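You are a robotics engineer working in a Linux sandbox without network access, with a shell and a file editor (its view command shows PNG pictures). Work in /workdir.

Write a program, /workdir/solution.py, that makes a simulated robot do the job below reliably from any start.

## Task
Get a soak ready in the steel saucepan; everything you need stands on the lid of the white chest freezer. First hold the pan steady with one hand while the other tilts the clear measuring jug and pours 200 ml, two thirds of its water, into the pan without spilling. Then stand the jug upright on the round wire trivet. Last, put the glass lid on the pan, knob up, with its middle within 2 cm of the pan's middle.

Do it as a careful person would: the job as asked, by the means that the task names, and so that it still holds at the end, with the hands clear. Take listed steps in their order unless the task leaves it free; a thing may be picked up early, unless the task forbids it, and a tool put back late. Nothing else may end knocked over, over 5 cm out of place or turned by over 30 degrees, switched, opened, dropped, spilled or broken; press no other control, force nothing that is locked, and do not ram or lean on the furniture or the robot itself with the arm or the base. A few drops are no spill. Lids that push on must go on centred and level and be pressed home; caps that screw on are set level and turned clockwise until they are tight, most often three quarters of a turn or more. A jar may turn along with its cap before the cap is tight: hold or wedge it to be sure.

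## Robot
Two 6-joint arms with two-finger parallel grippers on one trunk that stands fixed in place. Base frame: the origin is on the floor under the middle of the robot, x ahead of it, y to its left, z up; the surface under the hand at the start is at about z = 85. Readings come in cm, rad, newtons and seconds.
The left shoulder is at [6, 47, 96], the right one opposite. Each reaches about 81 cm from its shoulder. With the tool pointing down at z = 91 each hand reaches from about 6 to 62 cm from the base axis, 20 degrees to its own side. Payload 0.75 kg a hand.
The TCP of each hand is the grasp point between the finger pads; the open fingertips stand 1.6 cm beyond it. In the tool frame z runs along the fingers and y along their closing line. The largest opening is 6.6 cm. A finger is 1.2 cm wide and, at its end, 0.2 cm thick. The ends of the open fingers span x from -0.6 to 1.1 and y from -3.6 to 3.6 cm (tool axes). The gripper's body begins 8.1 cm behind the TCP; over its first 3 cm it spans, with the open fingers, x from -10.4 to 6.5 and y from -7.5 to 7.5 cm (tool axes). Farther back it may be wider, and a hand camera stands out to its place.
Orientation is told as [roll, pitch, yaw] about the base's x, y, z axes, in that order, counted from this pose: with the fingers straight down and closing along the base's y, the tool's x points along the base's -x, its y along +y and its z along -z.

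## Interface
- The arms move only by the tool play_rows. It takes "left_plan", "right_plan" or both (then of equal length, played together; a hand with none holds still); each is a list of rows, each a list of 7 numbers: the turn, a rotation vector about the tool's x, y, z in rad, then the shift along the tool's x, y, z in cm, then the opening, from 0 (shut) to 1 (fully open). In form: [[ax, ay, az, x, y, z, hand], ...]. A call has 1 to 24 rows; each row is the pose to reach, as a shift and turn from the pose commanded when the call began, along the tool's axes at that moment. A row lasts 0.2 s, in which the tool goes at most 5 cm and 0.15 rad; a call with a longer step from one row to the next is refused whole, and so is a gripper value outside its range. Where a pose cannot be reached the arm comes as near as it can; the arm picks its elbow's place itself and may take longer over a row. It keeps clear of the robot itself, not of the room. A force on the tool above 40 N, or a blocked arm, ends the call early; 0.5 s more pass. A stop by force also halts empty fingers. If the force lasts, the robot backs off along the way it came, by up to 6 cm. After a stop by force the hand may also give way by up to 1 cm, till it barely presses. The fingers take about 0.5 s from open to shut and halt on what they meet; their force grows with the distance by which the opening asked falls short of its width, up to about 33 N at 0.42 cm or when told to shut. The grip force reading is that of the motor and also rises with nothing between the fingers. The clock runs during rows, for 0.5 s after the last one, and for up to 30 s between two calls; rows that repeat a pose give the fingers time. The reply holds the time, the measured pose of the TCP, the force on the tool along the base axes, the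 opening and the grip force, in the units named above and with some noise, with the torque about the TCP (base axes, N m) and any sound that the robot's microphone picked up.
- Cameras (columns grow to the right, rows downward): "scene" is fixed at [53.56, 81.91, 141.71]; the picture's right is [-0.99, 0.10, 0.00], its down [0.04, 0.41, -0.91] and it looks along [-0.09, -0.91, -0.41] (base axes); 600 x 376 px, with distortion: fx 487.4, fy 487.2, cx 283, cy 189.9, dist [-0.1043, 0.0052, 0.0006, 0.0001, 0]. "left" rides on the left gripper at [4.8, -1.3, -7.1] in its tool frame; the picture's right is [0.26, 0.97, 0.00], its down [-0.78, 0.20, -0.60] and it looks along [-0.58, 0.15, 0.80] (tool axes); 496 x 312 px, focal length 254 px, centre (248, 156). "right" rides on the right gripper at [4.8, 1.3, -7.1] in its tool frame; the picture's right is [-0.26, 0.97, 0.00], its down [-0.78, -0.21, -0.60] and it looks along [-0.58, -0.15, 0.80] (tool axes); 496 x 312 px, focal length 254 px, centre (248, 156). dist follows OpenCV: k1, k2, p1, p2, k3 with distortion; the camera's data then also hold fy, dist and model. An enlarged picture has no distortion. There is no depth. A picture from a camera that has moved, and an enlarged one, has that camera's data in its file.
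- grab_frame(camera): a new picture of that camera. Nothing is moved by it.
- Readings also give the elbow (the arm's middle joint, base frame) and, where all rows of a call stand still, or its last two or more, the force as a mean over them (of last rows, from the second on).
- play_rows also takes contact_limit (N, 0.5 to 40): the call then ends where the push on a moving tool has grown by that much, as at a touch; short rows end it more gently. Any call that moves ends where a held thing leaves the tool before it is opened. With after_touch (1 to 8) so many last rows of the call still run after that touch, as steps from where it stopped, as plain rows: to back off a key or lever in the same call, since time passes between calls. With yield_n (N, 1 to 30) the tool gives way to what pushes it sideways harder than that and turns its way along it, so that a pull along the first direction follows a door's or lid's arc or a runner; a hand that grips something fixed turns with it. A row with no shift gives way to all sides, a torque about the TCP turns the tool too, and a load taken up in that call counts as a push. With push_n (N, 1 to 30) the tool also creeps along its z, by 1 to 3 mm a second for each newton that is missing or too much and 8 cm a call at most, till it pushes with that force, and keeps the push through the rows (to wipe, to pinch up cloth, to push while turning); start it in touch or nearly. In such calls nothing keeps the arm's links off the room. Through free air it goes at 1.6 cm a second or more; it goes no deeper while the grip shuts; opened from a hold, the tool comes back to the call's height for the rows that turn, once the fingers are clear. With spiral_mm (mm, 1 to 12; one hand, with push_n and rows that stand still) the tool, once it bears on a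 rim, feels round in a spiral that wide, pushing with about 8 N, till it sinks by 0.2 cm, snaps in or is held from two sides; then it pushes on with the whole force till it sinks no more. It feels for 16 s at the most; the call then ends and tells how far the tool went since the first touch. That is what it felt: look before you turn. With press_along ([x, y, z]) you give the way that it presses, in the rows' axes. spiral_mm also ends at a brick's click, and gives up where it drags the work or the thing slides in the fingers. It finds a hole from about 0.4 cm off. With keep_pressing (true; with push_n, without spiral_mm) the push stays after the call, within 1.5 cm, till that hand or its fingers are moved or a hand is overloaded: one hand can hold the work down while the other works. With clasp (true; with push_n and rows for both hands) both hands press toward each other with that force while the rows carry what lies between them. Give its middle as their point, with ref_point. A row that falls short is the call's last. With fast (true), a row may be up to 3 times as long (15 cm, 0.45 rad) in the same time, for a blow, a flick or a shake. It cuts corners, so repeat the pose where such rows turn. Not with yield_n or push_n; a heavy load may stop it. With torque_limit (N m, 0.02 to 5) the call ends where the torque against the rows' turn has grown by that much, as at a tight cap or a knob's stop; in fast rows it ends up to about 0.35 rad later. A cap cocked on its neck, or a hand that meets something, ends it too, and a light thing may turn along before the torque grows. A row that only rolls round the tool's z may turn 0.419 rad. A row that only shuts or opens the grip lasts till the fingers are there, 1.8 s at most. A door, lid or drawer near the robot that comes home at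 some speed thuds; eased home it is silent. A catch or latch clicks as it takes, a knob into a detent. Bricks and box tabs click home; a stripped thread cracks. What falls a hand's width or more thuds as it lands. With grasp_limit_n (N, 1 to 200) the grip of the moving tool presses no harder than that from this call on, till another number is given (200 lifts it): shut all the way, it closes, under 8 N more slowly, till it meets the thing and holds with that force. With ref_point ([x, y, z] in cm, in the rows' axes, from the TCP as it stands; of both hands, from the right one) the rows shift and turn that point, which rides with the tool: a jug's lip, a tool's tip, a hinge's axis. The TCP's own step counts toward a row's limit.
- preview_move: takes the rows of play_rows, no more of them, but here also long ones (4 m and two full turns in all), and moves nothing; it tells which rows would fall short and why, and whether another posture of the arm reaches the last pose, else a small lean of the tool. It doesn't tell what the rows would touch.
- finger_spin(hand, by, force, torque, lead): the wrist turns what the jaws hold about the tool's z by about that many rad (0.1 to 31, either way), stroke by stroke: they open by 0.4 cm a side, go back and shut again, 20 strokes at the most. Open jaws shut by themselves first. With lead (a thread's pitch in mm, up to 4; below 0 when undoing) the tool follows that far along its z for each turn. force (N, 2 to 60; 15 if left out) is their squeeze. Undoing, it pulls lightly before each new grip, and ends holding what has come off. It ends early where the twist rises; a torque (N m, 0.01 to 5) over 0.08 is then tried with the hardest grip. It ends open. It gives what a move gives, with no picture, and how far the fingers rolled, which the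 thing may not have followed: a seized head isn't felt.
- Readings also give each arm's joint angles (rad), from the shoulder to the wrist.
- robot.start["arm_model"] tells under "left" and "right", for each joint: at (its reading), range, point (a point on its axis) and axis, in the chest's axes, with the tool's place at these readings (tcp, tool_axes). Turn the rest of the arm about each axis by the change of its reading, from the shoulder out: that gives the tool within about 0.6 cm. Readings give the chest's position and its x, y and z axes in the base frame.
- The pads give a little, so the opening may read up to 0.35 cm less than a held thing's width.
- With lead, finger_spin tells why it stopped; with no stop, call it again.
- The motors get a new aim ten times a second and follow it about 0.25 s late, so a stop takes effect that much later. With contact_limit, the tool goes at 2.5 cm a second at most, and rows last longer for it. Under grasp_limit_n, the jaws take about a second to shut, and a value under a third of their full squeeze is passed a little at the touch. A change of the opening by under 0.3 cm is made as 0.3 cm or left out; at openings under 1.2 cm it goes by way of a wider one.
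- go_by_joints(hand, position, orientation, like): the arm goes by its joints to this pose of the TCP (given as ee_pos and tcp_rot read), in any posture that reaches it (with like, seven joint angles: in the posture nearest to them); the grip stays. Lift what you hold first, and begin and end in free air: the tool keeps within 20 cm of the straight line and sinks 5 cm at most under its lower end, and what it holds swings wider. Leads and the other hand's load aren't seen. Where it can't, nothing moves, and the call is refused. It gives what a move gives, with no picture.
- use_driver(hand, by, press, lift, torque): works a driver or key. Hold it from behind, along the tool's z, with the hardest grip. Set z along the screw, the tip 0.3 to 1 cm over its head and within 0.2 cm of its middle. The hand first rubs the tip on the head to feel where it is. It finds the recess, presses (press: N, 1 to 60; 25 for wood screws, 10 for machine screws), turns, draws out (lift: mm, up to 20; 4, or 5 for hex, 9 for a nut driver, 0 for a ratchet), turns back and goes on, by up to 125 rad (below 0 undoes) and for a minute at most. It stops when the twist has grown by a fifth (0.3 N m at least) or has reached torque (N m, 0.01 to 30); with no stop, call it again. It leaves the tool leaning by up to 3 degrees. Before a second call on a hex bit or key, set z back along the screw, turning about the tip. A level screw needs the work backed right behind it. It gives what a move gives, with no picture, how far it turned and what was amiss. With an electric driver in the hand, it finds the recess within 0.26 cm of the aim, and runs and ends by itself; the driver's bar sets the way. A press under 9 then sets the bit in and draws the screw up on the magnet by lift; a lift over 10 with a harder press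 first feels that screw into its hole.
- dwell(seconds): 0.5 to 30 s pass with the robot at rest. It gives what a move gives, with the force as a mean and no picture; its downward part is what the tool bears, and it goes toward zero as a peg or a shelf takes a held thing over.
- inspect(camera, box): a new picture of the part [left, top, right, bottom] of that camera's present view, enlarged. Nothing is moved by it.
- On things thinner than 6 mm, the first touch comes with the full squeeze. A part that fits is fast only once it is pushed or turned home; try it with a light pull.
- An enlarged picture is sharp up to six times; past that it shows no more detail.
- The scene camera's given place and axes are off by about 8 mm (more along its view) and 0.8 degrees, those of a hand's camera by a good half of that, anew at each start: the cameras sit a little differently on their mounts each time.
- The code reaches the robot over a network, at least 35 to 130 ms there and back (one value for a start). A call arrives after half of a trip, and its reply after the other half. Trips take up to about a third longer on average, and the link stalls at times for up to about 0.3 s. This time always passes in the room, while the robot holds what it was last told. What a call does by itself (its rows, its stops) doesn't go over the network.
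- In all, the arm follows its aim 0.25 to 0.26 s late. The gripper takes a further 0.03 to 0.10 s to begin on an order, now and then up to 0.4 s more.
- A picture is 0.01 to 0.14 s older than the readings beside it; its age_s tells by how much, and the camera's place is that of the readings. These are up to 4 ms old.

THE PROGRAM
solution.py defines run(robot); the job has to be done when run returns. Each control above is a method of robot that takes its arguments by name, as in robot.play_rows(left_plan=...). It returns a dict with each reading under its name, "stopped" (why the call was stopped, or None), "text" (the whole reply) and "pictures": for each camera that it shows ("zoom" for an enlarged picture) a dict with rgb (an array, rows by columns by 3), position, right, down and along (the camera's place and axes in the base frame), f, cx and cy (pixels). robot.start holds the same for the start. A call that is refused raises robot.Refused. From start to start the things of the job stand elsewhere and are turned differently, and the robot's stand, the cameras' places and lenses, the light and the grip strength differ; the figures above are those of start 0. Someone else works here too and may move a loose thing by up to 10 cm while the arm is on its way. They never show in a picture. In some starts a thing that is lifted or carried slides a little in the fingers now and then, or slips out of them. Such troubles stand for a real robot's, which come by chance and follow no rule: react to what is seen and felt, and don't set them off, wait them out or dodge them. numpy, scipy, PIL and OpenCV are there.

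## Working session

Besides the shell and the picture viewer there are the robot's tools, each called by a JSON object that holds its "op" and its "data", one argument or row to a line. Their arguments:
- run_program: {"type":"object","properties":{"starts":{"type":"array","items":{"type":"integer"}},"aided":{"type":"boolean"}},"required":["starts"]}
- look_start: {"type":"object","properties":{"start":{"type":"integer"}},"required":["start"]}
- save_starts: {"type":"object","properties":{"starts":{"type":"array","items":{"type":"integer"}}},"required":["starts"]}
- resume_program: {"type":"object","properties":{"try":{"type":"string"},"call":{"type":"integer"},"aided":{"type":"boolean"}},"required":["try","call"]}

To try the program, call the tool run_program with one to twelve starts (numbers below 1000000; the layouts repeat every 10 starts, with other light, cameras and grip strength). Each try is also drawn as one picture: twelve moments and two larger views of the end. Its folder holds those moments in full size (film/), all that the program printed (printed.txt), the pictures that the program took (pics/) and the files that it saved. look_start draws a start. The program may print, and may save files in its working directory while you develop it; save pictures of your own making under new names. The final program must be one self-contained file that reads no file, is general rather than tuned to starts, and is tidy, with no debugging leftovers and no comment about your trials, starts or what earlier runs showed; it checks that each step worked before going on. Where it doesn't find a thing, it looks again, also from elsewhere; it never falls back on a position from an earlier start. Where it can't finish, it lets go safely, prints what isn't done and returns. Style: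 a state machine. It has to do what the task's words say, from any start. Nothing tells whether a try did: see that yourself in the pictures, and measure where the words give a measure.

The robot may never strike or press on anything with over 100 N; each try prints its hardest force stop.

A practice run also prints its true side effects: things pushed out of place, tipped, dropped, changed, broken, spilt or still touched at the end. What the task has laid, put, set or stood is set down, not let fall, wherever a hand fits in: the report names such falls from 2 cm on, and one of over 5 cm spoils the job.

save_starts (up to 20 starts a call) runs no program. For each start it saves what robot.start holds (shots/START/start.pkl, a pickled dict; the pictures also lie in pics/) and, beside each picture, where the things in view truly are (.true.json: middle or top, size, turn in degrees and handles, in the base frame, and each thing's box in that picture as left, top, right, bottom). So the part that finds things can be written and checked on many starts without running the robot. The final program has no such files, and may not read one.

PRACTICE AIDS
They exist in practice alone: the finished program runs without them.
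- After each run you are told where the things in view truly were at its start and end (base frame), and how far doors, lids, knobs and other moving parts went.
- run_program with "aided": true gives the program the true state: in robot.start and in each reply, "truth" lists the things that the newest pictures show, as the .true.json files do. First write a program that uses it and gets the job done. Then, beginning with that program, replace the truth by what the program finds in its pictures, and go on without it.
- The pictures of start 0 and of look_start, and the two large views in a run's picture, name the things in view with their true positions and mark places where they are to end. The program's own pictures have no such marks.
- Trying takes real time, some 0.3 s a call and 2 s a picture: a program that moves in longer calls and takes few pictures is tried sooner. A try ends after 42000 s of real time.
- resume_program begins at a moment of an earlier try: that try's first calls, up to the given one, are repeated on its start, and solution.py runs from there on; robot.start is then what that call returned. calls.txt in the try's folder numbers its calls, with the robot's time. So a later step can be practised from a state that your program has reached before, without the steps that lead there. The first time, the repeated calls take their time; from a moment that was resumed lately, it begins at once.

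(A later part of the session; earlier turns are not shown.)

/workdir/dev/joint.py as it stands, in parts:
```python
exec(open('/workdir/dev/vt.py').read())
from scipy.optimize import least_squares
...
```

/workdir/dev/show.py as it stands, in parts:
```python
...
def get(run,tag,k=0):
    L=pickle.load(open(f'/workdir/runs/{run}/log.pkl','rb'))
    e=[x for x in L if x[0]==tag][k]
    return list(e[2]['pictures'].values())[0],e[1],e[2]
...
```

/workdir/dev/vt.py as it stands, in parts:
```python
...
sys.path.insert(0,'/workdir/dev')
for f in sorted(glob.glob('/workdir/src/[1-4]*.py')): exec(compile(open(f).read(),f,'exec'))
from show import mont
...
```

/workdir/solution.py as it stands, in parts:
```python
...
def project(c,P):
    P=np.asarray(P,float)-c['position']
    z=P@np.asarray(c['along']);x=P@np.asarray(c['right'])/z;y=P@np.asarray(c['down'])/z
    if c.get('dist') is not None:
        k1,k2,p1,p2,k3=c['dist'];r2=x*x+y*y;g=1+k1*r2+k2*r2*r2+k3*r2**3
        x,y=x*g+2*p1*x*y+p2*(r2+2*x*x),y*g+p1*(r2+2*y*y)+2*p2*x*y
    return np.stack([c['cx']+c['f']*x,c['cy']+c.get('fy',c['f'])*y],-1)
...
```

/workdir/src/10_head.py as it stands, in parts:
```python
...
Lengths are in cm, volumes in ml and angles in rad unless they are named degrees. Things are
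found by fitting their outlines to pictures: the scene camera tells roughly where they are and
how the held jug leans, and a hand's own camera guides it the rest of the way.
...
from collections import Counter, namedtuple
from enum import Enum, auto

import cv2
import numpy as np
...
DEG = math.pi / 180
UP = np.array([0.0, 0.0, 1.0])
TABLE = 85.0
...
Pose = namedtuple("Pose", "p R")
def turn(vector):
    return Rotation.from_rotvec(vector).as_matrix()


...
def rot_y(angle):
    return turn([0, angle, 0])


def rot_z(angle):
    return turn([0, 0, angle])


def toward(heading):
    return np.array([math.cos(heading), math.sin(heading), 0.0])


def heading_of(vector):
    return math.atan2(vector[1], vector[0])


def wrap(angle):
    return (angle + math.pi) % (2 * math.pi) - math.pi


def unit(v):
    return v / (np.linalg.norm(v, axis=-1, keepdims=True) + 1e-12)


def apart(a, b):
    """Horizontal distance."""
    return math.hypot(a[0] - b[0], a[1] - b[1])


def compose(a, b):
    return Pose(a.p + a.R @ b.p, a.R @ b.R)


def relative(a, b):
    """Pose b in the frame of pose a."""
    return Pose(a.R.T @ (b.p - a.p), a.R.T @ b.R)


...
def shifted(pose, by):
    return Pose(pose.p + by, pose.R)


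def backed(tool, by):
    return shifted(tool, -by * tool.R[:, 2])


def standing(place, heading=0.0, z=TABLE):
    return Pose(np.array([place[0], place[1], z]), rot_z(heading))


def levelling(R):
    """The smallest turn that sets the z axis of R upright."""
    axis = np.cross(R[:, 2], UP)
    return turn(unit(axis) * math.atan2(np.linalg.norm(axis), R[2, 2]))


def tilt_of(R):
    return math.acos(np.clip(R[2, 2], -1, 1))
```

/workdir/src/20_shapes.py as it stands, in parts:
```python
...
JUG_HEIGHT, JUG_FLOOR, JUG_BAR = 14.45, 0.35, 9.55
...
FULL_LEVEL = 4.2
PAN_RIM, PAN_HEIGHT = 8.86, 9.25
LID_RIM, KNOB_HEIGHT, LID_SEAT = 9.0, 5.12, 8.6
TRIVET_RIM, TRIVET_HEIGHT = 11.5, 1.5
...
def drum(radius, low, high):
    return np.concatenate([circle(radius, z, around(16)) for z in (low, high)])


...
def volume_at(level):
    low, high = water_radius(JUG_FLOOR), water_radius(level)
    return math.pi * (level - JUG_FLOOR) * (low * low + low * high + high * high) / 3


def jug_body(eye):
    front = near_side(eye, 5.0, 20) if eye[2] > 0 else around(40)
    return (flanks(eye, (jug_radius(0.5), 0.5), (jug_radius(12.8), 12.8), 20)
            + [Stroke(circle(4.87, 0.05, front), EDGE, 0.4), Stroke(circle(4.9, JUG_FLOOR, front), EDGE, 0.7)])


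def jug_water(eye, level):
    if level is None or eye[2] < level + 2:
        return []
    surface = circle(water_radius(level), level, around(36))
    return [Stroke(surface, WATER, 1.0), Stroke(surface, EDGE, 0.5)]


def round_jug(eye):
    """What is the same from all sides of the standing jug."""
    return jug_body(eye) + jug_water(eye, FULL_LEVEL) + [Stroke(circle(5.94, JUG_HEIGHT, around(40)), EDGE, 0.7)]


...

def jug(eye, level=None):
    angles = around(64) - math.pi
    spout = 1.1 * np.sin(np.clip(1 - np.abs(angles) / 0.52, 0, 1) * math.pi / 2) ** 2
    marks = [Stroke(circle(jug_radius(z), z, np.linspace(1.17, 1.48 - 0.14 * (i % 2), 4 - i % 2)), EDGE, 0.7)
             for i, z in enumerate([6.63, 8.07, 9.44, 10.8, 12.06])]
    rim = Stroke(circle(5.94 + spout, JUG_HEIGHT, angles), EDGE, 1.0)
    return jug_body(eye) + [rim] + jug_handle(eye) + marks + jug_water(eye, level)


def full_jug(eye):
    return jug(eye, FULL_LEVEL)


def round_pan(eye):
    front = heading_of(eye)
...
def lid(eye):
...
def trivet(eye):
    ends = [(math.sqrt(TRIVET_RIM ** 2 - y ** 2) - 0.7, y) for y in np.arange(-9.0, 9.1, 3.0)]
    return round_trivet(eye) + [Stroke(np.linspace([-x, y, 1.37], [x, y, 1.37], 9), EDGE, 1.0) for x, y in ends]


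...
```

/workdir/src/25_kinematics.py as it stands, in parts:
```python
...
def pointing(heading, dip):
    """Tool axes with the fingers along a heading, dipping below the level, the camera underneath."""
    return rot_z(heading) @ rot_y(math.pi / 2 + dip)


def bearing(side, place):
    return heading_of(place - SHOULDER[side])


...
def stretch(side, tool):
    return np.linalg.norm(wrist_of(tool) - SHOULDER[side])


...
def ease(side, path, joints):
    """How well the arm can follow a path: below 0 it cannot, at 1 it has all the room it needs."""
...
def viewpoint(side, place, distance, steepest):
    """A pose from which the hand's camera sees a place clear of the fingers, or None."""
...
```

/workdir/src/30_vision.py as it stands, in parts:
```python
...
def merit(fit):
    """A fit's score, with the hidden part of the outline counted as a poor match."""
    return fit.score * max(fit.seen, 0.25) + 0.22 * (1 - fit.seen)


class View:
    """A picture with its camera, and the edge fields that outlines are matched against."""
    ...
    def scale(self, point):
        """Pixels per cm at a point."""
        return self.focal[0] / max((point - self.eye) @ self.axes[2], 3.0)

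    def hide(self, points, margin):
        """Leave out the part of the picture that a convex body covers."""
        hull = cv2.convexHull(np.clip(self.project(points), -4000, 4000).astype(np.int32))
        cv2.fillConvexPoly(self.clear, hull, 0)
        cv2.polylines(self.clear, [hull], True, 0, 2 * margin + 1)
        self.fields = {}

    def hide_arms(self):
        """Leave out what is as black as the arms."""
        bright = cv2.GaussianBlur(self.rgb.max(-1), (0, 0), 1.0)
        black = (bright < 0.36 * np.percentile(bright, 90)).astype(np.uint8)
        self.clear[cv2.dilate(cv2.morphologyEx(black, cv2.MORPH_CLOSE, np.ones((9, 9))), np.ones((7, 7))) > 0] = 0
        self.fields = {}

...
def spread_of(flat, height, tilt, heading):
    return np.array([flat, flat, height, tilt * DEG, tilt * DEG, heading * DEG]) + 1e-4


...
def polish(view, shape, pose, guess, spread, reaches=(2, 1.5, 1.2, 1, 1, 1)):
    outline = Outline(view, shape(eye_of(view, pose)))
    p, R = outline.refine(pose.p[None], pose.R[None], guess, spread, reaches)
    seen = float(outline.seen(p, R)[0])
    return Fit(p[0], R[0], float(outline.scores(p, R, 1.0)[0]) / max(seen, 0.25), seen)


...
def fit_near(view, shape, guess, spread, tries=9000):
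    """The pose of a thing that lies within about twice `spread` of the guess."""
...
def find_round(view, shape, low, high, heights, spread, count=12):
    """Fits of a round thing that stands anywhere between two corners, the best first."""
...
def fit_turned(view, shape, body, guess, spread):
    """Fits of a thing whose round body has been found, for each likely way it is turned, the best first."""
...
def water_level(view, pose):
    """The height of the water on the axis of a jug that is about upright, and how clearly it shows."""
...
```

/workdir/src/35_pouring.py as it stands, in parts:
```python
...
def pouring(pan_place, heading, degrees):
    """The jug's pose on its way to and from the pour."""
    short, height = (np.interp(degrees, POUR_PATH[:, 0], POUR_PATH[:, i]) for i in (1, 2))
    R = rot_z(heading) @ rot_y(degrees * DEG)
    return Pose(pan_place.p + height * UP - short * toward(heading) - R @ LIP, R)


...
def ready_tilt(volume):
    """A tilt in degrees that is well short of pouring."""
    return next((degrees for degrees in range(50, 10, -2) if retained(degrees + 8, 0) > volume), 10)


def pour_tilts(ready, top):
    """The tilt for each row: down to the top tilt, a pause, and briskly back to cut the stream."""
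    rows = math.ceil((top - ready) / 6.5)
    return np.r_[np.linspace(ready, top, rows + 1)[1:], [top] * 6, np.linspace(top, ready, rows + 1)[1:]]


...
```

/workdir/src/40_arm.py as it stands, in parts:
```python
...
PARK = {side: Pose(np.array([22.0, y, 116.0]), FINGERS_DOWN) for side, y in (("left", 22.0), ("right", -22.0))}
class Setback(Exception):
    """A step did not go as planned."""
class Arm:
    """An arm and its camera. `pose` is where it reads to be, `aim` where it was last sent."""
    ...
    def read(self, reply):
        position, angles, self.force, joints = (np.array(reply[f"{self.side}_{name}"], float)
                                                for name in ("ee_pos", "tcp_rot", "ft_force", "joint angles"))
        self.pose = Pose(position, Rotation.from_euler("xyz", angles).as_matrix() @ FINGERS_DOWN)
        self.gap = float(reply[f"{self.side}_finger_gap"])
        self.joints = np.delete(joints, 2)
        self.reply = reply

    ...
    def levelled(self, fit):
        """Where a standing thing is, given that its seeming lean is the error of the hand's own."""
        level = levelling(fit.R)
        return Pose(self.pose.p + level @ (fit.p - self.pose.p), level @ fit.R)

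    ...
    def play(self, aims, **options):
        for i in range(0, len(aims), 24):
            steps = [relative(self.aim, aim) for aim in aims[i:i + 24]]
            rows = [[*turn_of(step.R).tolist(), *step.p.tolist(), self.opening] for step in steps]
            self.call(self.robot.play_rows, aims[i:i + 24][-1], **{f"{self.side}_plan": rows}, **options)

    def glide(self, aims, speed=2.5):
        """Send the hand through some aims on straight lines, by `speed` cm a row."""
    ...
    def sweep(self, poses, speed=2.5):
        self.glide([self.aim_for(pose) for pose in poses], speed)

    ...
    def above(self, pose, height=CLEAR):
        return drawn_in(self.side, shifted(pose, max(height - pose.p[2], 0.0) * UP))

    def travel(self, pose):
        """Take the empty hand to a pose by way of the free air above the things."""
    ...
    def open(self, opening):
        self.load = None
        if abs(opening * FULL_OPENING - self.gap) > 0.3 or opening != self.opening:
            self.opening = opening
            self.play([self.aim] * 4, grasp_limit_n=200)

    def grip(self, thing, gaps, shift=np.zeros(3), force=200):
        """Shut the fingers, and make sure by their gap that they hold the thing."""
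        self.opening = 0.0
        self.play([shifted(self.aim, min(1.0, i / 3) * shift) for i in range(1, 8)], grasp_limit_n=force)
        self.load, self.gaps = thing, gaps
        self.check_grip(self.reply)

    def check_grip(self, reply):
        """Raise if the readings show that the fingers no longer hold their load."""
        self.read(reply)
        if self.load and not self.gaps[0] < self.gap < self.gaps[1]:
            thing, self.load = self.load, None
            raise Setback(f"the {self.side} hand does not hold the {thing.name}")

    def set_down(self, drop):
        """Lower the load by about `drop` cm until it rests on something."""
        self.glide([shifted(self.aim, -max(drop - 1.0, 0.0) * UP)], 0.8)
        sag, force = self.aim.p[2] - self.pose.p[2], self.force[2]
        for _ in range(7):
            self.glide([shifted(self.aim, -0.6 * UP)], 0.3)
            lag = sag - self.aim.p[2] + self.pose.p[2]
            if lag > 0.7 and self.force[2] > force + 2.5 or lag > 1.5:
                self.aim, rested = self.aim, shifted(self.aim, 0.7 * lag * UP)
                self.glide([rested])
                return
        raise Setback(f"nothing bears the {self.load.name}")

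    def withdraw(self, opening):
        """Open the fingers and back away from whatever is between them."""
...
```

```bash
cd /workdir; python3 - <<'E'
s=open('src/20_shapes.py').read()
s=s.replace('''def round_jug(eye):
    """What is the same from all sides of the standing jug."""
    return jug_body(eye) + jug_water(eye, FULL_LEVEL) +''','''def round_jug(eye, level=FULL_LEVEL):
    """What is the same from all sides of the standing jug."""
    return jug_body(eye) + jug_water(eye, level) +''')
s=s.replace('''def full_jug(eye):
    return jug(eye, FULL_LEVEL)


''','')
s=s.replace('def jug(eye, level=None):','def jug(eye, level=FULL_LEVEL):')
s=s.replace('''def jug_body(eye):''','''def level_of(volume):
    levels = np.linspace(JUG_FLOOR, JUG_HEIGHT, 30)
    return float(np.interp(volume, volume_at(levels), levels))


def jug_body(eye):''')
open('src/20_shapes.py','w').write(s)
s=open('src/10_head.py').read()
s=s.replace('from enum import Enum, auto\n','from enum import Enum, auto\nfrom functools import partial\n')
open('src/10_head.py','w').write(s)
s=open('src/40_arm.py').read()
s=s.replace('''                self.aim, rested = self.aim, shifted(self.aim, 0.7 * lag * UP)
                self.glide([rested])
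''','''                self.glide([shifted(self.aim, 0.7 * lag * UP)])
''')
open('src/40_arm.py','w').write(s)
s=open('dev/vt.py').read()
s=s.replace("src/[1-4]*.py","src/[1-6]*.py").replace("full_jug","jug")
open('dev/vt.py','w').write(s)
E
cat > src/50_looking.py <<'E'
# ---------------------------------------------------------------- finding the things

TABLE_CORNERS = (28.0, -36.0), (80.0, 42.0)
SEARCH_SPOTS = [np.array([x, y, TABLE]) for x in (42.0, 64.0) for y in (-20.0, 2.0, 24.0)]
SCENE_SPREAD = spread_of(2.0, 1.2, 0.7, 0.1)


class Thing:
    """A thing's outlines, how it is best looked at, and where it is known to stand."""

    def __init__(self, name, body, shape, middle, size, distance, dip, sure):
        self.name, self.body, self.shape = name, body, shape
        self.middle, self.size = np.array(middle, float), size
        self.distance, self.dip, self.sure = distance, dip * DEG, sure
        self.place = None

    def middle_at(self, pose):
        return pose.p + pose.R @ self.middle

    def whole_fit(self, view, body, guess, spread):
        """The fit of all of the thing, given that of its round body."""
        return body if self.shape is self.body else fit_turned(view, self.shape, body, guess, spread)[0]


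class Scene:
    """The fixed camera. `error` is by how much it places things differently from the hands."""

    def __init__(self, robot):
        self.robot = robot
        self.whole = View(robot.grab_frame(camera="scene")["pictures"]["scene"])
        self.error, self.errors, self.sighted = np.zeros(3), {}, {}

    def zoom(self, thing, place, half):
        """An enlarged picture of `half` cm above and below a place, less what hides the thing there."""
        size = np.array(self.whole.size)
        reach = np.minimum(half * self.whole.scale(place) * np.array([1.6, 1.0]), size / 2)
        centre = np.clip(self.whole.project(place), reach, size - reach)
        box = np.round(np.r_[centre - reach, centre + reach]).astype(int).tolist()
        view = View(self.robot.inspect(camera="scene", box=box)["pictures"]["zoom"])
        if thing.name == "jug":
            view.hide_arms()
        for name, radius, height in (("pan", PAN_RIM, PAN_HEIGHT), ("lid", LID_RIM, 1.5)):
            other = self.sighted.get(name)
            if other and name != thing.name and (thing.name == "trivet" or (other.p - place) @ view.axes[2] < -5):
                view.hide(other.p + drum(radius, 0, height), 3)
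        return view

    def confirm(self, thing, pose, height):
        """The thing's fit if it stands within a few cm of a pose, else None."""
        guess = standing(pose.p, heading_of(pose.R[:, 0]), height)
        view = self.zoom(thing, guess.p + thing.middle[2] * UP, thing.size)
        fit = thing.whole_fit(view, fit_near(view, thing.body, guess, SCENE_SPREAD, 4000), guess, SCENE_SPREAD)
        return fit if fit.score > thing.sure and fit.seen > 0.35 else None

    def find(self, thing):
        """Look where the thing was, then all over the table; tell whether its place is now known."""
        fit = thing.place and self.confirm(thing, shifted(thing.place, self.error), thing.place.p[2])
        height = thing.place.p[2] if fit else TABLE
        if not fit:
            view = self.zoom(thing, np.array([52.0, 0.0, TABLE + 3]), 24)
            candidates = find_round(view, thing.body, *TABLE_CORNERS, [TABLE], spread_of(3, 1, 0.7, 0.1))
            fit = next(filter(None, (self.confirm(thing, pose, TABLE) for pose in candidates[:3])), None)
        self.sighted[thing.name] = fit
        if fit:
            thing.place = standing(fit.p - self.error, heading_of(fit.R[:, 0]), height)
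        return fit is not None

    def shows_moved(self, thing):
        """Whether the thing plainly stands somewhere else than when this camera last saw it."""
        before, place = self.sighted.get(thing.name), thing.place
        if not before:
            return False
        if self.find(thing) and apart(self.sighted[thing.name].p, before.p) > 3.0:
            return True
        self.sighted[thing.name], thing.place = before, place
        return False

    def compare(self, thing):
        """Learn this camera's error from a thing whose place a hand has just found."""
        fit = self.sighted.get(thing.name)
        if fit and apart(fit.p, thing.place.p) < 4.5:
            self.errors[thing.name] = fit.p - thing.place.p
            self.error = np.mean(list(self.errors.values()), 0)


def search(view, thing, spot):
    """The best fit of a thing in a hand's view of a spot, or None."""
    spread = spread_of(3, 1.5, 3, 0.1)
    body = find_round(view, thing.body, spot[:2] - 14, spot[:2] + 14, [spot[2] - 1, spot[2] + 1.5], spread)[0]
    found = thing.whole_fit(view, body, standing(body.p, 0, spot[2]), spread)
    if thing.place and apart(thing.place.p, spot) < 1:
        expected = fit_near(view, thing.shape, thing.place, spread_of(2.0, 1.3, 3, 4))
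        if expected.score > 0.28 and merit(expected) > merit(found) - 0.04:
            return expected
    return found if found.score > 0.38 and found.seen > 0.4 else None


def track(view, thing, expected, least):
    """The thing's fit close to where it is expected, or None if it does not show clearly there."""
    near = fit_near(view, thing.shape, expected, spread_of(1.2, 1.0, 2.2, 2.5), 6000)
    far = fit_near(view, thing.shape, expected, spread_of(5.0, 0.7, 1.2, 2.0))
    if far.score > least and merit(far) > merit(near) + 0.04 and apart(far.p, near.p) > 2.5:
        raise Setback(f"the {thing.name} is no longer where it was")
    return near if near.score > least and near.seen > 0.1 else None


E
cat > src/60_job.py <<'E'
# ---------------------------------------------------------------- grasps, in each thing's own frame

JUG_HOLD = Pose(np.array([-JUG_BAR, -0.8, 10.0]), pointing(-90 * DEG, 10 * DEG))
JUG_SIDESTEP = np.array([-0.5, 0.0, 0.0])       # leaves the inner finger room beside the jug's wall
JUG_LOOK = Pose(np.array([-3.0, 0.0, 7.0]) - pointing(-90 * DEG, 35 * DEG) @ (28 * SIGHT + LENS["right"]),
                pointing(-90 * DEG, 35 * DEG))
PAN_HOLD = Pose(np.array([21.5, 0.0, 8.4]), pointing(math.pi, 60 * DEG))
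HANDY_HEADING = 48 * DEG                        # of the spout, from the right arm's bearing


def knob_hold(place):
    """The steepest easy grasp of the lid's knob."""
    holds = [Pose((KNOB_HEIGHT + 0.15) * UP, place.R.T @ pointing(bearing("left", place.p), dip * DEG))
             for dip in range(45, 19, -1)]
    return next((hold for hold in holds if stretch("left", compose(place, hold)) < EASY_REACH), holds[-1])


def hook_room(jug_pose, pan_place):
    """The room between the jug's handle and the pan."""
    x, y, _ = relative(pan_place, compose(jug_pose, JUG_HOLD)).p
    return min(math.hypot(x, y) - PAN_RIM, math.hypot(x - np.clip(x, 0, 25), y) - 1.3) - 1.3


def plan_turn(place, swing, pan_place, joints):
    """A pinch of the jug's wall, and the jug's poses while it is turned by `swing` in that pinch."""
    inward = -toward(bearing("right", place.p))
    for pull, lean in itertools.product((0, 6), (0, 20, -20)):
        plans = []
        for way in (swing, swing - math.copysign(2 * math.pi, swing)):
            poses = [Pose(place.p + 2 * UP + t * pull * inward, rot_z(t * way) @ place.R)
                     for t in np.linspace(0, 1, 13)]
            if min(hook_room(pose, pan_place) for pose in poses[1:]) < min(1.0, hook_room(place, pan_place)):
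                continue
            for angle, roll in itertools.product((60, 90, 120, -60, -90, -120), (90, -90)):
                pinch = Pose(5.65 * toward(angle * DEG) + 12.8 * UP,
                             rot_z(angle * DEG) @ rot_y(4 * DEG) @ turn([lean * DEG, 0, 0])
                             @ rot_z(roll * DEG) @ FINGERS_DOWN)
                path = [compose(pose, pinch) for pose in poses]
                rating = ease("right", [backed(path[0], 4)] + path + [backed(path[-1], 3)], joints)
                if rating > 0.15:
                    plans.append((rating - 0.05 * abs(way), pinch, poses))
        if plans:
            return max(plans, key=lambda plan: plan[0])[1:]
    raise Setback("the right arm cannot turn the jug where it stands")


def plan_pour(pan_place, joints):
    """How easy the pour is for the right arm, and the heading of the spout that makes it easiest."""
    def rating(heading):
        return ease("right", [compose(pouring(pan_place, heading, degrees), JUG_HOLD)
                              for degrees in range(0, 81, 10)], joints)

    return max((rating(heading), heading)
               for heading in bearing("right", pan_place.p) + np.arange(40, 61, 4) * DEG)


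class Carry:
    """How the jug sits in the right hand, and by how much that hand's readings are off."""

    def __init__(self, tool, place):
        self.R, self.bias = tool.R.T @ place.R, np.zeros(3)

    def jug_at(self, tool):
        R = tool.R @ self.R
        return Pose(tool.p + self.bias - R @ JUG_HOLD.p, R)

    def tool_for(self, pose):
        return Pose(pose.p + pose.R @ JUG_HOLD.p - self.bias, pose.R @ self.R.T)

    def correct(self, tool, fit, sight):
        """Take over a fit, but trust the readings more along the camera's line of sight."""
        self.R = tool.R.T @ fit.R
        miss = fit.p + fit.R @ JUG_HOLD.p - tool.p
        self.bias = miss - 0.7 * sight * (miss @ sight)


# ---------------------------------------------------------------- the job

class State(Enum):
    SURVEY = auto()
    TURN_JUG = auto()
    HOLD_PAN = auto()
    TAKE_JUG = auto()
    POUR = auto()
    MEASURE = auto()
    PLACE_JUG = auto()
    CHECK_JUG = auto()
    LEAVE_PAN = auto()
    TAKE_LID = auto()
    PLACE_LID = auto()
    CHECK_LID = auto()
    FINISH = auto()
    GIVE_UP = auto()
    END = auto()


MOST_VISITS = 7
AFTER_SETBACK = {State.POUR: State.MEASURE, State.TAKE_JUG: State.TURN_JUG, State.GIVE_UP: State.END,
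                 State.FINISH: State.END}


class Job:
    """Each state is the method of its name, which returns the next state or raises Setback."""

    def __init__(self, robot):
        self.robot = robot
        self.left, self.right, self.scene = Arm(robot, "left"), Arm(robot, "right"), Scene(robot)
        self.pan = Thing("pan", round_pan, pan, (7, 0, 6), size=16, distance=38, dip=65, sure=0.5)
        self.lid = Thing("lid", lid, lid, (0, 0, 2.5), size=8, distance=34, dip=70, sure=0.45)
        self.jug = Thing("jug", round_jug, jug, (0, 0, 7.5), size=11, distance=27, dip=90, sure=0.38)
        self.trivet = Thing("trivet", round_trivet, trivet, (0, 0, 1), size=9, distance=38, dip=70, sure=0.45)
        self.fill = self.volume = STATED_FILL
        self.carry = self.pour_heading = self.last_pour = None
        self.pan_pull, self.tilt_error, self.pours = np.zeros(3), 0.0, 0
        self.visits, self.state = Counter(), State.SURVEY
        self.undone = ["pouring the water", "standing the jug on the trivet", "putting the lid on"]

    def run(self):
        while self.state is not State.END:
            self.visits[self.state] += 1
            if self.visits[self.state] > MOST_VISITS:
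                self.state = State.GIVE_UP
            try:
                self.state = getattr(self, self.state.name.lower())()
            except Setback as setback:
                print(f"{self.state.name}: {setback}")
                self.recover()
                self.state = AFTER_SETBACK.get(self.state, self.state)
        print("Not done: " + ", ".join(self.undone) + "." if self.undone else "Done.")

    def recover(self):
        """Right the jug if it is held, and take empty hands out of the way."""
        for arm in (self.right, self.left):
            for step in (partial(self.check_grips, arm), partial(self.make_safe, arm)):
                try:
                    step()
                except Setback as setback:
                    print(f"Recovering: {setback}")

    def make_safe(self, arm):
        if arm.load is self.jug and self.carry:
            self.straighten_jug()
        elif arm.load is self.jug:
            arm.set_down(1.0)
            arm.withdraw(0.6)
        elif arm.load is None:
            arm.withdraw(0.6 if arm is self.right else 1.0)

    def check_grips(self, *arms):
        reply = self.robot.dwell(seconds=0.5)
        for arm in arms:
            arm.check_grip(reply)

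    @property
    def poured(self):
        return "pouring the water" not in self.undone

    # ------------------------------------------------------------ looking

    def locate(self, thing, arm):
        """Find a thing with a hand's camera, which stays on it. Gives its fit in that arm's readings."""
        self.scene.find(thing)
        spots = SEARCH_SPOTS
        if thing.place:
            spots = [thing.place.p] + sorted(spots, key=partial(apart, thing.place.p))
        for spot in spots:
            middle = thing.middle_at(thing.place) if spot is spots[0] and thing.place else spot + 5 * UP
            tool = viewpoint(arm.side, middle, thing.distance, thing.dip)
            if tool:
                arm.travel(tool)
                fit = search(arm.view(), thing, spot)
                if fit:
                    self.note(thing, arm, fit)
                    return fit
        raise Setback(f"the {thing.name} is nowhere to be seen")

    def note(self, thing, arm, fit):
        """Keep a hand's fit as the thing's place, on whatever it is nearest to standing on."""
        place = arm.levelled(fit)
        floors = {"jug": (0, TRIVET_HEIGHT), "lid": (0, LID_SEAT)}.get(thing.name, (0,))
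        if thing is self.jug and not (self.trivet.place and apart(place.p, self.trivet.place.p) < TRIVET_RIM):
            floors = (0,)
        height = min((TABLE + floor for floor in floors), key=lambda z: abs(z - place.p[2]))
        thing.place = standing(place.p, heading_of(place.R[:, 0]), height)

    def close_in(self, arm, thing, clarity, stations, hold):
        """Bring the open hand to a hold, looking again from each station on the way."""
        seen = thing.place
        arm.travel(compose(seen, stations[0]))
        for station in stations:
            arm.reach(compose(seen, station), passes=2, within=0.4)
            fit = track(arm.view(), thing, seen, max(0.22, 0.5 * clarity))
            if not fit and self.visits[self.state] < 3:
                raise Setback(f"the {thing.name} does not show where it was")
            seen = fit or seen
        if self.scene.shows_moved(thing):
            raise Setback(f"the {thing.name} has been moved")
        if np.linalg.norm((compose(seen, hold).p - arm.pose.p) @ arm.pose.R[:, :2]) > 0.5:
            arm.reach(compose(seen, stations[-1]), 1.0, passes=2, within=0.3)
        arm.reach(compose(seen, hold), 1.0)
        self.note(thing, arm, seen)
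        self.scene.compare(thing)

    def sight_jug(self):
        """Correct the held jug's pose by the scene camera. Gives the view and the fit, or None."""
        self.right.check_grip(self.right.reply)
        guess = shifted(self.carry.jug_at(self.right.pose), self.scene.error)
        view = self.scene.zoom(self.jug, self.jug.middle_at(guess), 10.5)
        fit = fit_near(view, partial(jug, level=None), guess, spread_of(1.3, 1.3, 3, 3))
        if fit.score < 0.27 or fit.seen < 0.35:
            return None
        self.carry.correct(self.right.pose, shifted(fit, -self.scene.error), unit(fit.p - view.eye))
        return view, fit

    def set_volume(self, volume):
        self.volume = volume
        self.jug.body, self.jug.shape = (partial(shape, level=level_of(volume)) for shape in (round_jug, jug))

    # ------------------------------------------------------------ carrying the jug

    def carry_jug(self, goal):
        """Carry the upright jug to a pose, keeping it away from the pan."""
        now, middle = self.carry.jug_at(self.right.pose), self.pan.place.p
        start = heading_of(now.R[:, 0])
        swing, poses = wrap(heading_of(goal.R[:, 0]) - start), []
        for t in np.linspace(0, 1, 2 + int(apart(now.p, goal.p) / 5))[1:-1]:
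            p = now.p + t * (goal.p - now.p)
            p = p + max(0.0, 19 - apart(p, middle)) * toward(heading_of(p - middle))
            poses.append(Pose(p, rot_z(start + t * swing)))
        self.right.sweep([self.carry.tool_for(pose) for pose in poses + [goal]], 2.0)

    def tilted_tool(self, degrees):
        return self.carry.tool_for(pouring(self.pan.place, self.pour_heading, degrees))

    def jug_tilt(self):
        return tilt_of(self.carry.jug_at(self.right.pose).R) / DEG

    def straighten_jug(self):
        if self.pour_heading is not None and self.jug_tilt() > 15:
            self.right.sweep([self.tilted_tool(degrees) for degrees in np.linspace(self.jug_tilt(), 0, 6)[1:]])

    def over_trivet(self, height, heading=HANDY_HEADING):
        place = self.trivet.place.p
        return standing(place, bearing("right", place) + heading, TABLE + TRIVET_HEIGHT + height)

    # ------------------------------------------------------------ the states

    def survey(self):
        self.left.travel(PARK["left"])
        for thing, arm in ((self.pan, self.left), (self.lid, self.left), (self.jug, self.right),
                           (self.trivet, self.right)):
            if not self.scene.find(thing):
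                self.locate(thing, arm)
                arm.travel(PARK[arm.side])
        fit = self.scene.sighted.get("jug")
        if fit:
            level, clarity = water_level(self.scene.zoom(self.jug, self.jug.middle_at(fit), 10.5), fit)
            if clarity > 0.4 and volume_at(level) > ASKED:
                self.fill = volume_at(level)
        self.set_volume(self.fill)
        return State.TURN_JUG

    def turn_jug(self):
        """Look at the jug, and turn it by its wall if the right hand cannot get at its handle."""
        arm = self.right
        self.carry = None
        self.clarity = self.locate(self.jug, arm).score
        place = self.jug.place
        swing = wrap(bearing("right", place.p) + HANDY_HEADING - heading_of(place.R[:, 0]))
        if abs(swing) < 30 * DEG:
            return State.TAKE_JUG if self.poured or self.left.load else State.HOLD_PAN
        self.let_go_of_pan()
        pinch, poses = plan_turn(place, swing, self.pan.place, arm.joints)
        arm.open(0.7)
        self.close_in(arm, self.jug, self.clarity, [backed(pinch, 6)], pinch)
        arm.grip(self.jug, (0.1, 1.0))
        held = relative(poses[0], shifted(arm.pose, 2 * UP))
        arm.reach(compose(poses[0], held), 0.8, passes=2, within=0.4)
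        arm.sweep([compose(pose, held) for pose in poses[1:]], 2.0)
        arm.reach(compose(poses[-1], held), 0.8, passes=1)
        arm.check_grip(arm.reply)
        self.jug.place = shifted(poses[-1], -2 * UP)
        arm.set_down(2.0)
        arm.withdraw(0.6)
        return State.TURN_JUG

    def hold_pan(self):
        arm = self.left
        clarity = self.locate(self.pan, arm).score
        arm.open(1.0)
        self.close_in(arm, self.pan, clarity, [backed(PAN_HOLD, by) for by in (13, 5.5)], PAN_HOLD)
        arm.grip(self.pan, (1.2, 3.2), force=15)
        self.pan_pull = next((pull for pull in np.arange(0, 13, 2)[:, None] * self.pan.place.R[:, 0]
                              if plan_pour(shifted(self.pan.place, pull), self.right.joints)[0] > 0.5), np.zeros(3))
        self.slide_pan(self.pan_pull)
        return State.POUR if self.right.load else State.TAKE_JUG

    def slide_pan(self, by):
        if by.any():
            self.left.reach(shifted(self.left.pose, by), 1.0)
            self.pan.place = shifted(self.pan.place, by)
            self.scene.sighted["pan"] = shifted(self.pan.place, self.scene.error)

    def let_go_of_pan(self):
        if self.left.load is self.pan:
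            pull, self.pan_pull = self.pan_pull, np.zeros(3)
            self.slide_pan(-pull)
            self.left.withdraw(1.0)
            self.left.travel(PARK["left"])

    def take_jug(self):
        arm, hold = self.right, shifted(JUG_HOLD, JUG_SIDESTEP)
        arm.open(0.65)
        self.close_in(arm, self.jug, self.clarity, [JUG_LOOK, backed(hold, 10), backed(hold, 5)], hold)
        arm.grip(self.jug, (0.2, 1.7), -self.jug.place.R @ JUG_SIDESTEP)
        self.carry = Carry(arm.pose, self.jug.place)
        arm.reach(self.carry.tool_for(shifted(self.jug.place, 4 * UP)), 0.8, passes=2, within=0.5)
        self.sight_jug()
        return State.PLACE_JUG if self.poured else State.MEASURE if self.last_pour else State.POUR

    def pour(self):
        arm = self.right
        if not arm.load:
            return State.TURN_JUG
        if not self.left.load:
            return State.HOLD_PAN
        self.pour_heading = plan_pour(self.pan.place, arm.joints)[1]
        ready = ready_tilt(self.volume)
        self.carry_jug(pouring(self.pan.place, self.pour_heading, 0))
        self.sight_jug()
        arm.sweep([self.tilted_tool(degrees) for degrees in np.linspace(0, ready - 12, 5)], 2.0)
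        for degrees in (ready - 6, ready):
            arm.sweep([self.tilted_tool(degrees)], 1.0)
            self.sight_jug()
        self.left.check_grip(arm.reply)

        wanted = self.fill - (ASKED + self.fill * 2 / 3) / 2
        top = top_tilt(self.volume, wanted, ready) + self.tilt_error
        tilts = pour_tilts(ready, top)
        ramp = int(np.argmax(tilts)) + 1
        self.last_pour, self.pours = (self.volume, ready, top), self.pours + 1
        self.set_volume(wanted)
        sag = Pose(arm.aim.p - arm.pose.p, arm.aim.R @ arm.pose.R.T)

        def aims(some):
            return [Pose(tool.p + sag.p, sag.R @ tool.R) for tool in map(self.tilted_tool, some)]

        arm.play(aims(tilts[:ramp]))
        shortfall = np.clip(top - self.jug_tilt(), -3, 3)
        arm.play(aims(tilts[ramp + 3:] + shortfall * (tilts[ramp + 3:] - ready) / (top - ready)))
        self.straighten_jug()
        return State.MEASURE

    def measure(self):
        """Read the water that is left, and pour again if too little has gone."""
        if not self.right.load:
            return State.TURN_JUG
        if not self.last_pour:
            return State.POUR
        for heading in (HANDY_HEADING, 25 * DEG):
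            self.carry_jug(self.over_trivet(4.0, heading))
            self.check_grips(self.right)
            sighting = self.sight_jug()
            level, clarity = water_level(*sighting) if sighting else (0, 0)
            if clarity > 0.35:
                self.set_volume(volume_at(level))
                break
        print(f"Poured {self.fill - self.volume:.0f} ml.")
        if self.fill - self.volume < ASKED - SHORT_MEASURE and self.pours < 3:
            before, ready, top = self.last_pour
            self.tilt_error = float(np.clip(top - top_tilt(before, self.volume, ready), -3, 6))
            return State.POUR
        self.undone.remove("pouring the water")
        return State.PLACE_JUG

    def place_jug(self):
        arm = self.right
        if not arm.load:
            return State.TURN_JUG
        for _ in range(3):
            self.scene.find(self.trivet)
            self.carry_jug(self.over_trivet(3.0))
            self.sight_jug()
            arm.reach(self.carry.tool_for(self.over_trivet(3.0)), 1.0, passes=2, within=0.4)
            if not self.scene.shows_moved(self.trivet):
                break
        arm.set_down(3.0)
        self.jug.place, self.carry = self.over_trivet(0.0), None
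        arm.withdraw(0.5)
        return State.CHECK_JUG

    def check_jug(self):
        self.locate(self.jug, self.right)
        self.right.travel(PARK["right"])
        self.scene.find(self.trivet)
        if apart(self.jug.place.p, self.trivet.place.p) > 5.5:
            print("The jug is not wholly on the trivet.")
            return State.TURN_JUG
        self.undone.remove("standing the jug on the trivet")
        return State.LEAVE_PAN

    def leave_pan(self):
        """Let go of the pan, and set the right hand's camera to watch it."""
        self.let_go_of_pan()
        self.pan_seen = self.locate(self.pan, self.right)
        return State.TAKE_LID

    def take_lid(self):
        arm = self.left
        clarity = self.locate(self.lid, arm).score
        hold = knob_hold(self.lid.place)
        arm.open(1.0)
        self.close_in(arm, self.lid, clarity, [backed(hold, by) for by in (13, 6)], hold)
        arm.grip(self.lid, (2.5, 4.7))
        self.lid_hold = relative(self.lid.place, arm.pose)
        return State.PLACE_LID

    def lid_offset(self):
        """From its seat on the pan to the held lid as the right hand sees both, or None."""
        view = self.right.view()
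        level = levelling(self.pan_seen.R)
        still = polish(view, pan, self.pan_seen, self.pan_seen, spread_of(0.3, 0.3, 0.5, 1))
        if still.score < 0.55 * self.pan_seen.score:
            moved = search(view, self.pan, self.pan.place.p)
            if moved and apart(moved.p, self.pan_seen.p) > 2:
                self.pan_seen = moved
                self.note(self.pan, self.right, moved)
                raise Setback("the pan has been moved")
        held = self.left.pose.p - self.lid_hold.p[2] * UP - self.pan.place.p
        guess = Pose(self.pan_seen.p + level.T @ held, level.T)
        fit = fit_near(view, lid, guess, spread_of(1.5, 1.2, 3, 0.1))
        return level @ (fit.p - self.pan_seen.p) - LID_SEAT * UP if fit.score > 0.3 else None

    def place_lid(self):
        arm, hover = self.left, 4.0
        if not arm.load:
            return State.TAKE_LID
        seat = self.pan.place.p + (LID_SEAT + self.lid_hold.p[2]) * UP
        lifted = arm.above(arm.pose, seat[2] + hover + 1)
        arm.reach(lifted, 1.2, passes=2, within=0.8)
        swing = bearing("left", seat) - heading_of(arm.pose.R[:, 2])
        target = Pose(seat + hover * UP, rot_z(swing) @ arm.pose.R)
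        for _ in range(4):
            arm.reach(target, 2.0, passes=2, within=0.3)
            arm.check_grip(arm.reply)
            offset = self.lid_offset()
            if offset is None or math.hypot(*offset[:2]) < 0.35:
                break
            target = Pose(arm.pose.p - offset * [1, 1, 0], target.R)
        arm.set_down(hover if offset is None else offset[2])
        self.lid.place = shifted(self.pan.place, LID_SEAT * UP)
        arm.withdraw(1.0)
        arm.travel(PARK["left"])
        return State.CHECK_LID

    def check_lid(self):
        view = self.right.view()
        seen = fit_near(view, pan, self.pan_seen, spread_of(0.7, 0.4, 0.7, 2), 3000)
        seat = shifted(seen, LID_SEAT * seen.R[:, 2])
        fit = fit_near(view, lid, seat, spread_of(1.5, 0.8, 3, 0.1))
        x, y, z = relative(seat, fit).p
        print(f"The lid is {math.hypot(x, y):.1f} cm from the pan's middle.")
        if fit.score < 0.3 or math.hypot(x, y) > 1.2 or abs(z) > 1.5:
            return State.LEAVE_PAN
        self.undone.remove("putting the lid on")
        return State.FINISH

    def finish(self):
        self.right.travel(PARK["right"])
        return State.END

    def give_up(self):
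        """Set down whatever is held, let go and clear the hands."""
        if self.right.load and self.carry:
            self.straighten_jug()
            self.carry_jug(self.over_trivet(3.0))
            self.right.set_down(3.0)
        self.right.withdraw(0.5)
        if self.left.load is self.lid:
            self.left.reach(self.left.above(self.left.pose, TABLE + 19), 1.2, passes=1)
            self.left.reach(shifted(compose(self.lid.place, self.lid_hold), 3 * UP), 1.2)
            self.left.set_down(3.0)
        self.let_go_of_pan()
        self.left.withdraw(1.0)
        return State.END


def run(robot):
    Job(robot).run()
E
cat > dev/hooks.py <<'E'


# ================================================================ development hooks
import pickle, time, traceback, builtins
np.set_printoptions(precision=2, suppress=True, linewidth=200)
LOG, TRUTH, NOTES = [], {}, []
DEV = dict(pour=True, stop=None)
#DEVFLAGS


class Spy:
    def __init__(s, robot):
        s.robot, s.start, s.Refused, s.last, s.n = robot, robot.start, robot.Refused, robot.start, 0
        TRUTH.update({o['name']: o for o in robot.start.get('truth', [])})

    def __getattr__(s, name):
        def call(**kw):
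            r = getattr(s.robot, name)(**kw)
            s.n += 1
            TRUTH.update({o['name']: o for o in r.get('truth', [])})
            if 'clock' in r: s.last = r
            LOG.append(dict(kind='call', n=s.n, state=JOB[0].state.name if JOB else '', name=name, kw=kw, reply=r,
                            last={k: v for k, v in s.last.items() if k.startswith(('left', 'right', 'clock'))},
                            truth=dict(TRUTH)))
            return r
        return call


JOB = []
DEPTH = [0]
def spy_on(name):
    inner = globals()[name]
    def outer(view, *a, **k):
        DEPTH[0] += 1
        t = time.process_time()
        try: r = inner(view, *a, **k)
        finally: DEPTH[0] -= 1
        if DEPTH[0] == 0:
            sh = a[0]; sh = getattr(getattr(sh, 'func', sh), '__name__', '')
            pl = lambda x: [pl(y) for y in x] if isinstance(x, list) else (dict(x._asdict()) if hasattr(x, '_asdict') else x)
            LOG.append(dict(kind='fit', fn=name, shape=sh, result=pl(r), eye=view.eye.copy(), cpu=time.process_time() - t,
                            args=[pl(x) for x in a if not callable(x)], state=JOB[0].state.name if JOB else '',
                            clear=np.packbits(view.clear > 0)))
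        return r
    globals()[name] = outer
for _n in ('fit_near', 'find_round', 'fit_turned', 'water_level', 'polish'): spy_on(_n)


def state_hook(name):
    inner = getattr(Job, name)
    def outer(self):
        if DEV['stop'] == name: return State.END
        t = self.robot.last.get('clock')
        NOTES.append(f"{name}@{self.robot.n}/{t}")
        try: return inner(self)
        finally:
            LOG.append(dict(kind='state', name=name, truth=dict(TRUTH), error=self.scene.error.copy(), volume=self.volume, fill=self.fill,
                            places={x.name: x.place and tuple(x.place[:2]) for x in (self.jug, self.pan, self.lid, self.trivet)}))
    setattr(Job, name, outer)
for _s in State:
    if _s is not State.END: state_hook(_s.name.lower())

_sight = Job.sight_jug
def sight_hook(self):
    before = tuple(self.carry.jug_at(self.right.pose))
    r = _sight(self)
    LOG.append(dict(kind='sight', state=self.state.name, before=before, after=tuple(self.carry.jug_at(self.right.pose)), ok=r is not None, truth=dict(TRUTH),
                    pan=tuple(self.pan.place), error=self.scene.error.copy()))
    return r
Job.sight_jug = sight_hook

if not DEV['pour']:
    top_tilt = lambda volume, wanted, ready: ready + 2.0
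    SHORT_MEASURE = 1000
    _set = Job.set_volume
    Job.set_volume = lambda self, v: _set(self, self.fill)


def run(robot):
    spy = Spy(robot)
    try:
        JOB.append(Job(spy))
        JOB[0].run()
    except Exception:
        print(traceback.format_exc()[-900:])
    finally:
        print(' '.join(NOTES), spy.last.get('clock'))
        pickle.dump(LOG, open('log.pkl', 'wb'))
E
cat > build.sh <<'E'
#!/bin/bash
# build.sh            -> final program;  build.sh dev "python statements" -> with logging hooks
cd /workdir; cat src/*.py > solution.py
if [ "$1" = dev ]; then python3 - "$2" <<'P'
import sys
open('/workdir/solution.py','a').write(open('/workdir/dev/hooks.py').read().replace('#DEVFLAGS',sys.argv[1]))
P
fi
python3 -c "import ast;ast.parse(open('/workdir/solution.py').read())" && wc -l solution.py
E
chmod +x build.sh; ./build.sh dev "DEV['pour']=False"; python3 -m pyflakes solution.py 2>&1 | head
```

```text
1478 solution.py
python3.13: No module named pyflakes
```

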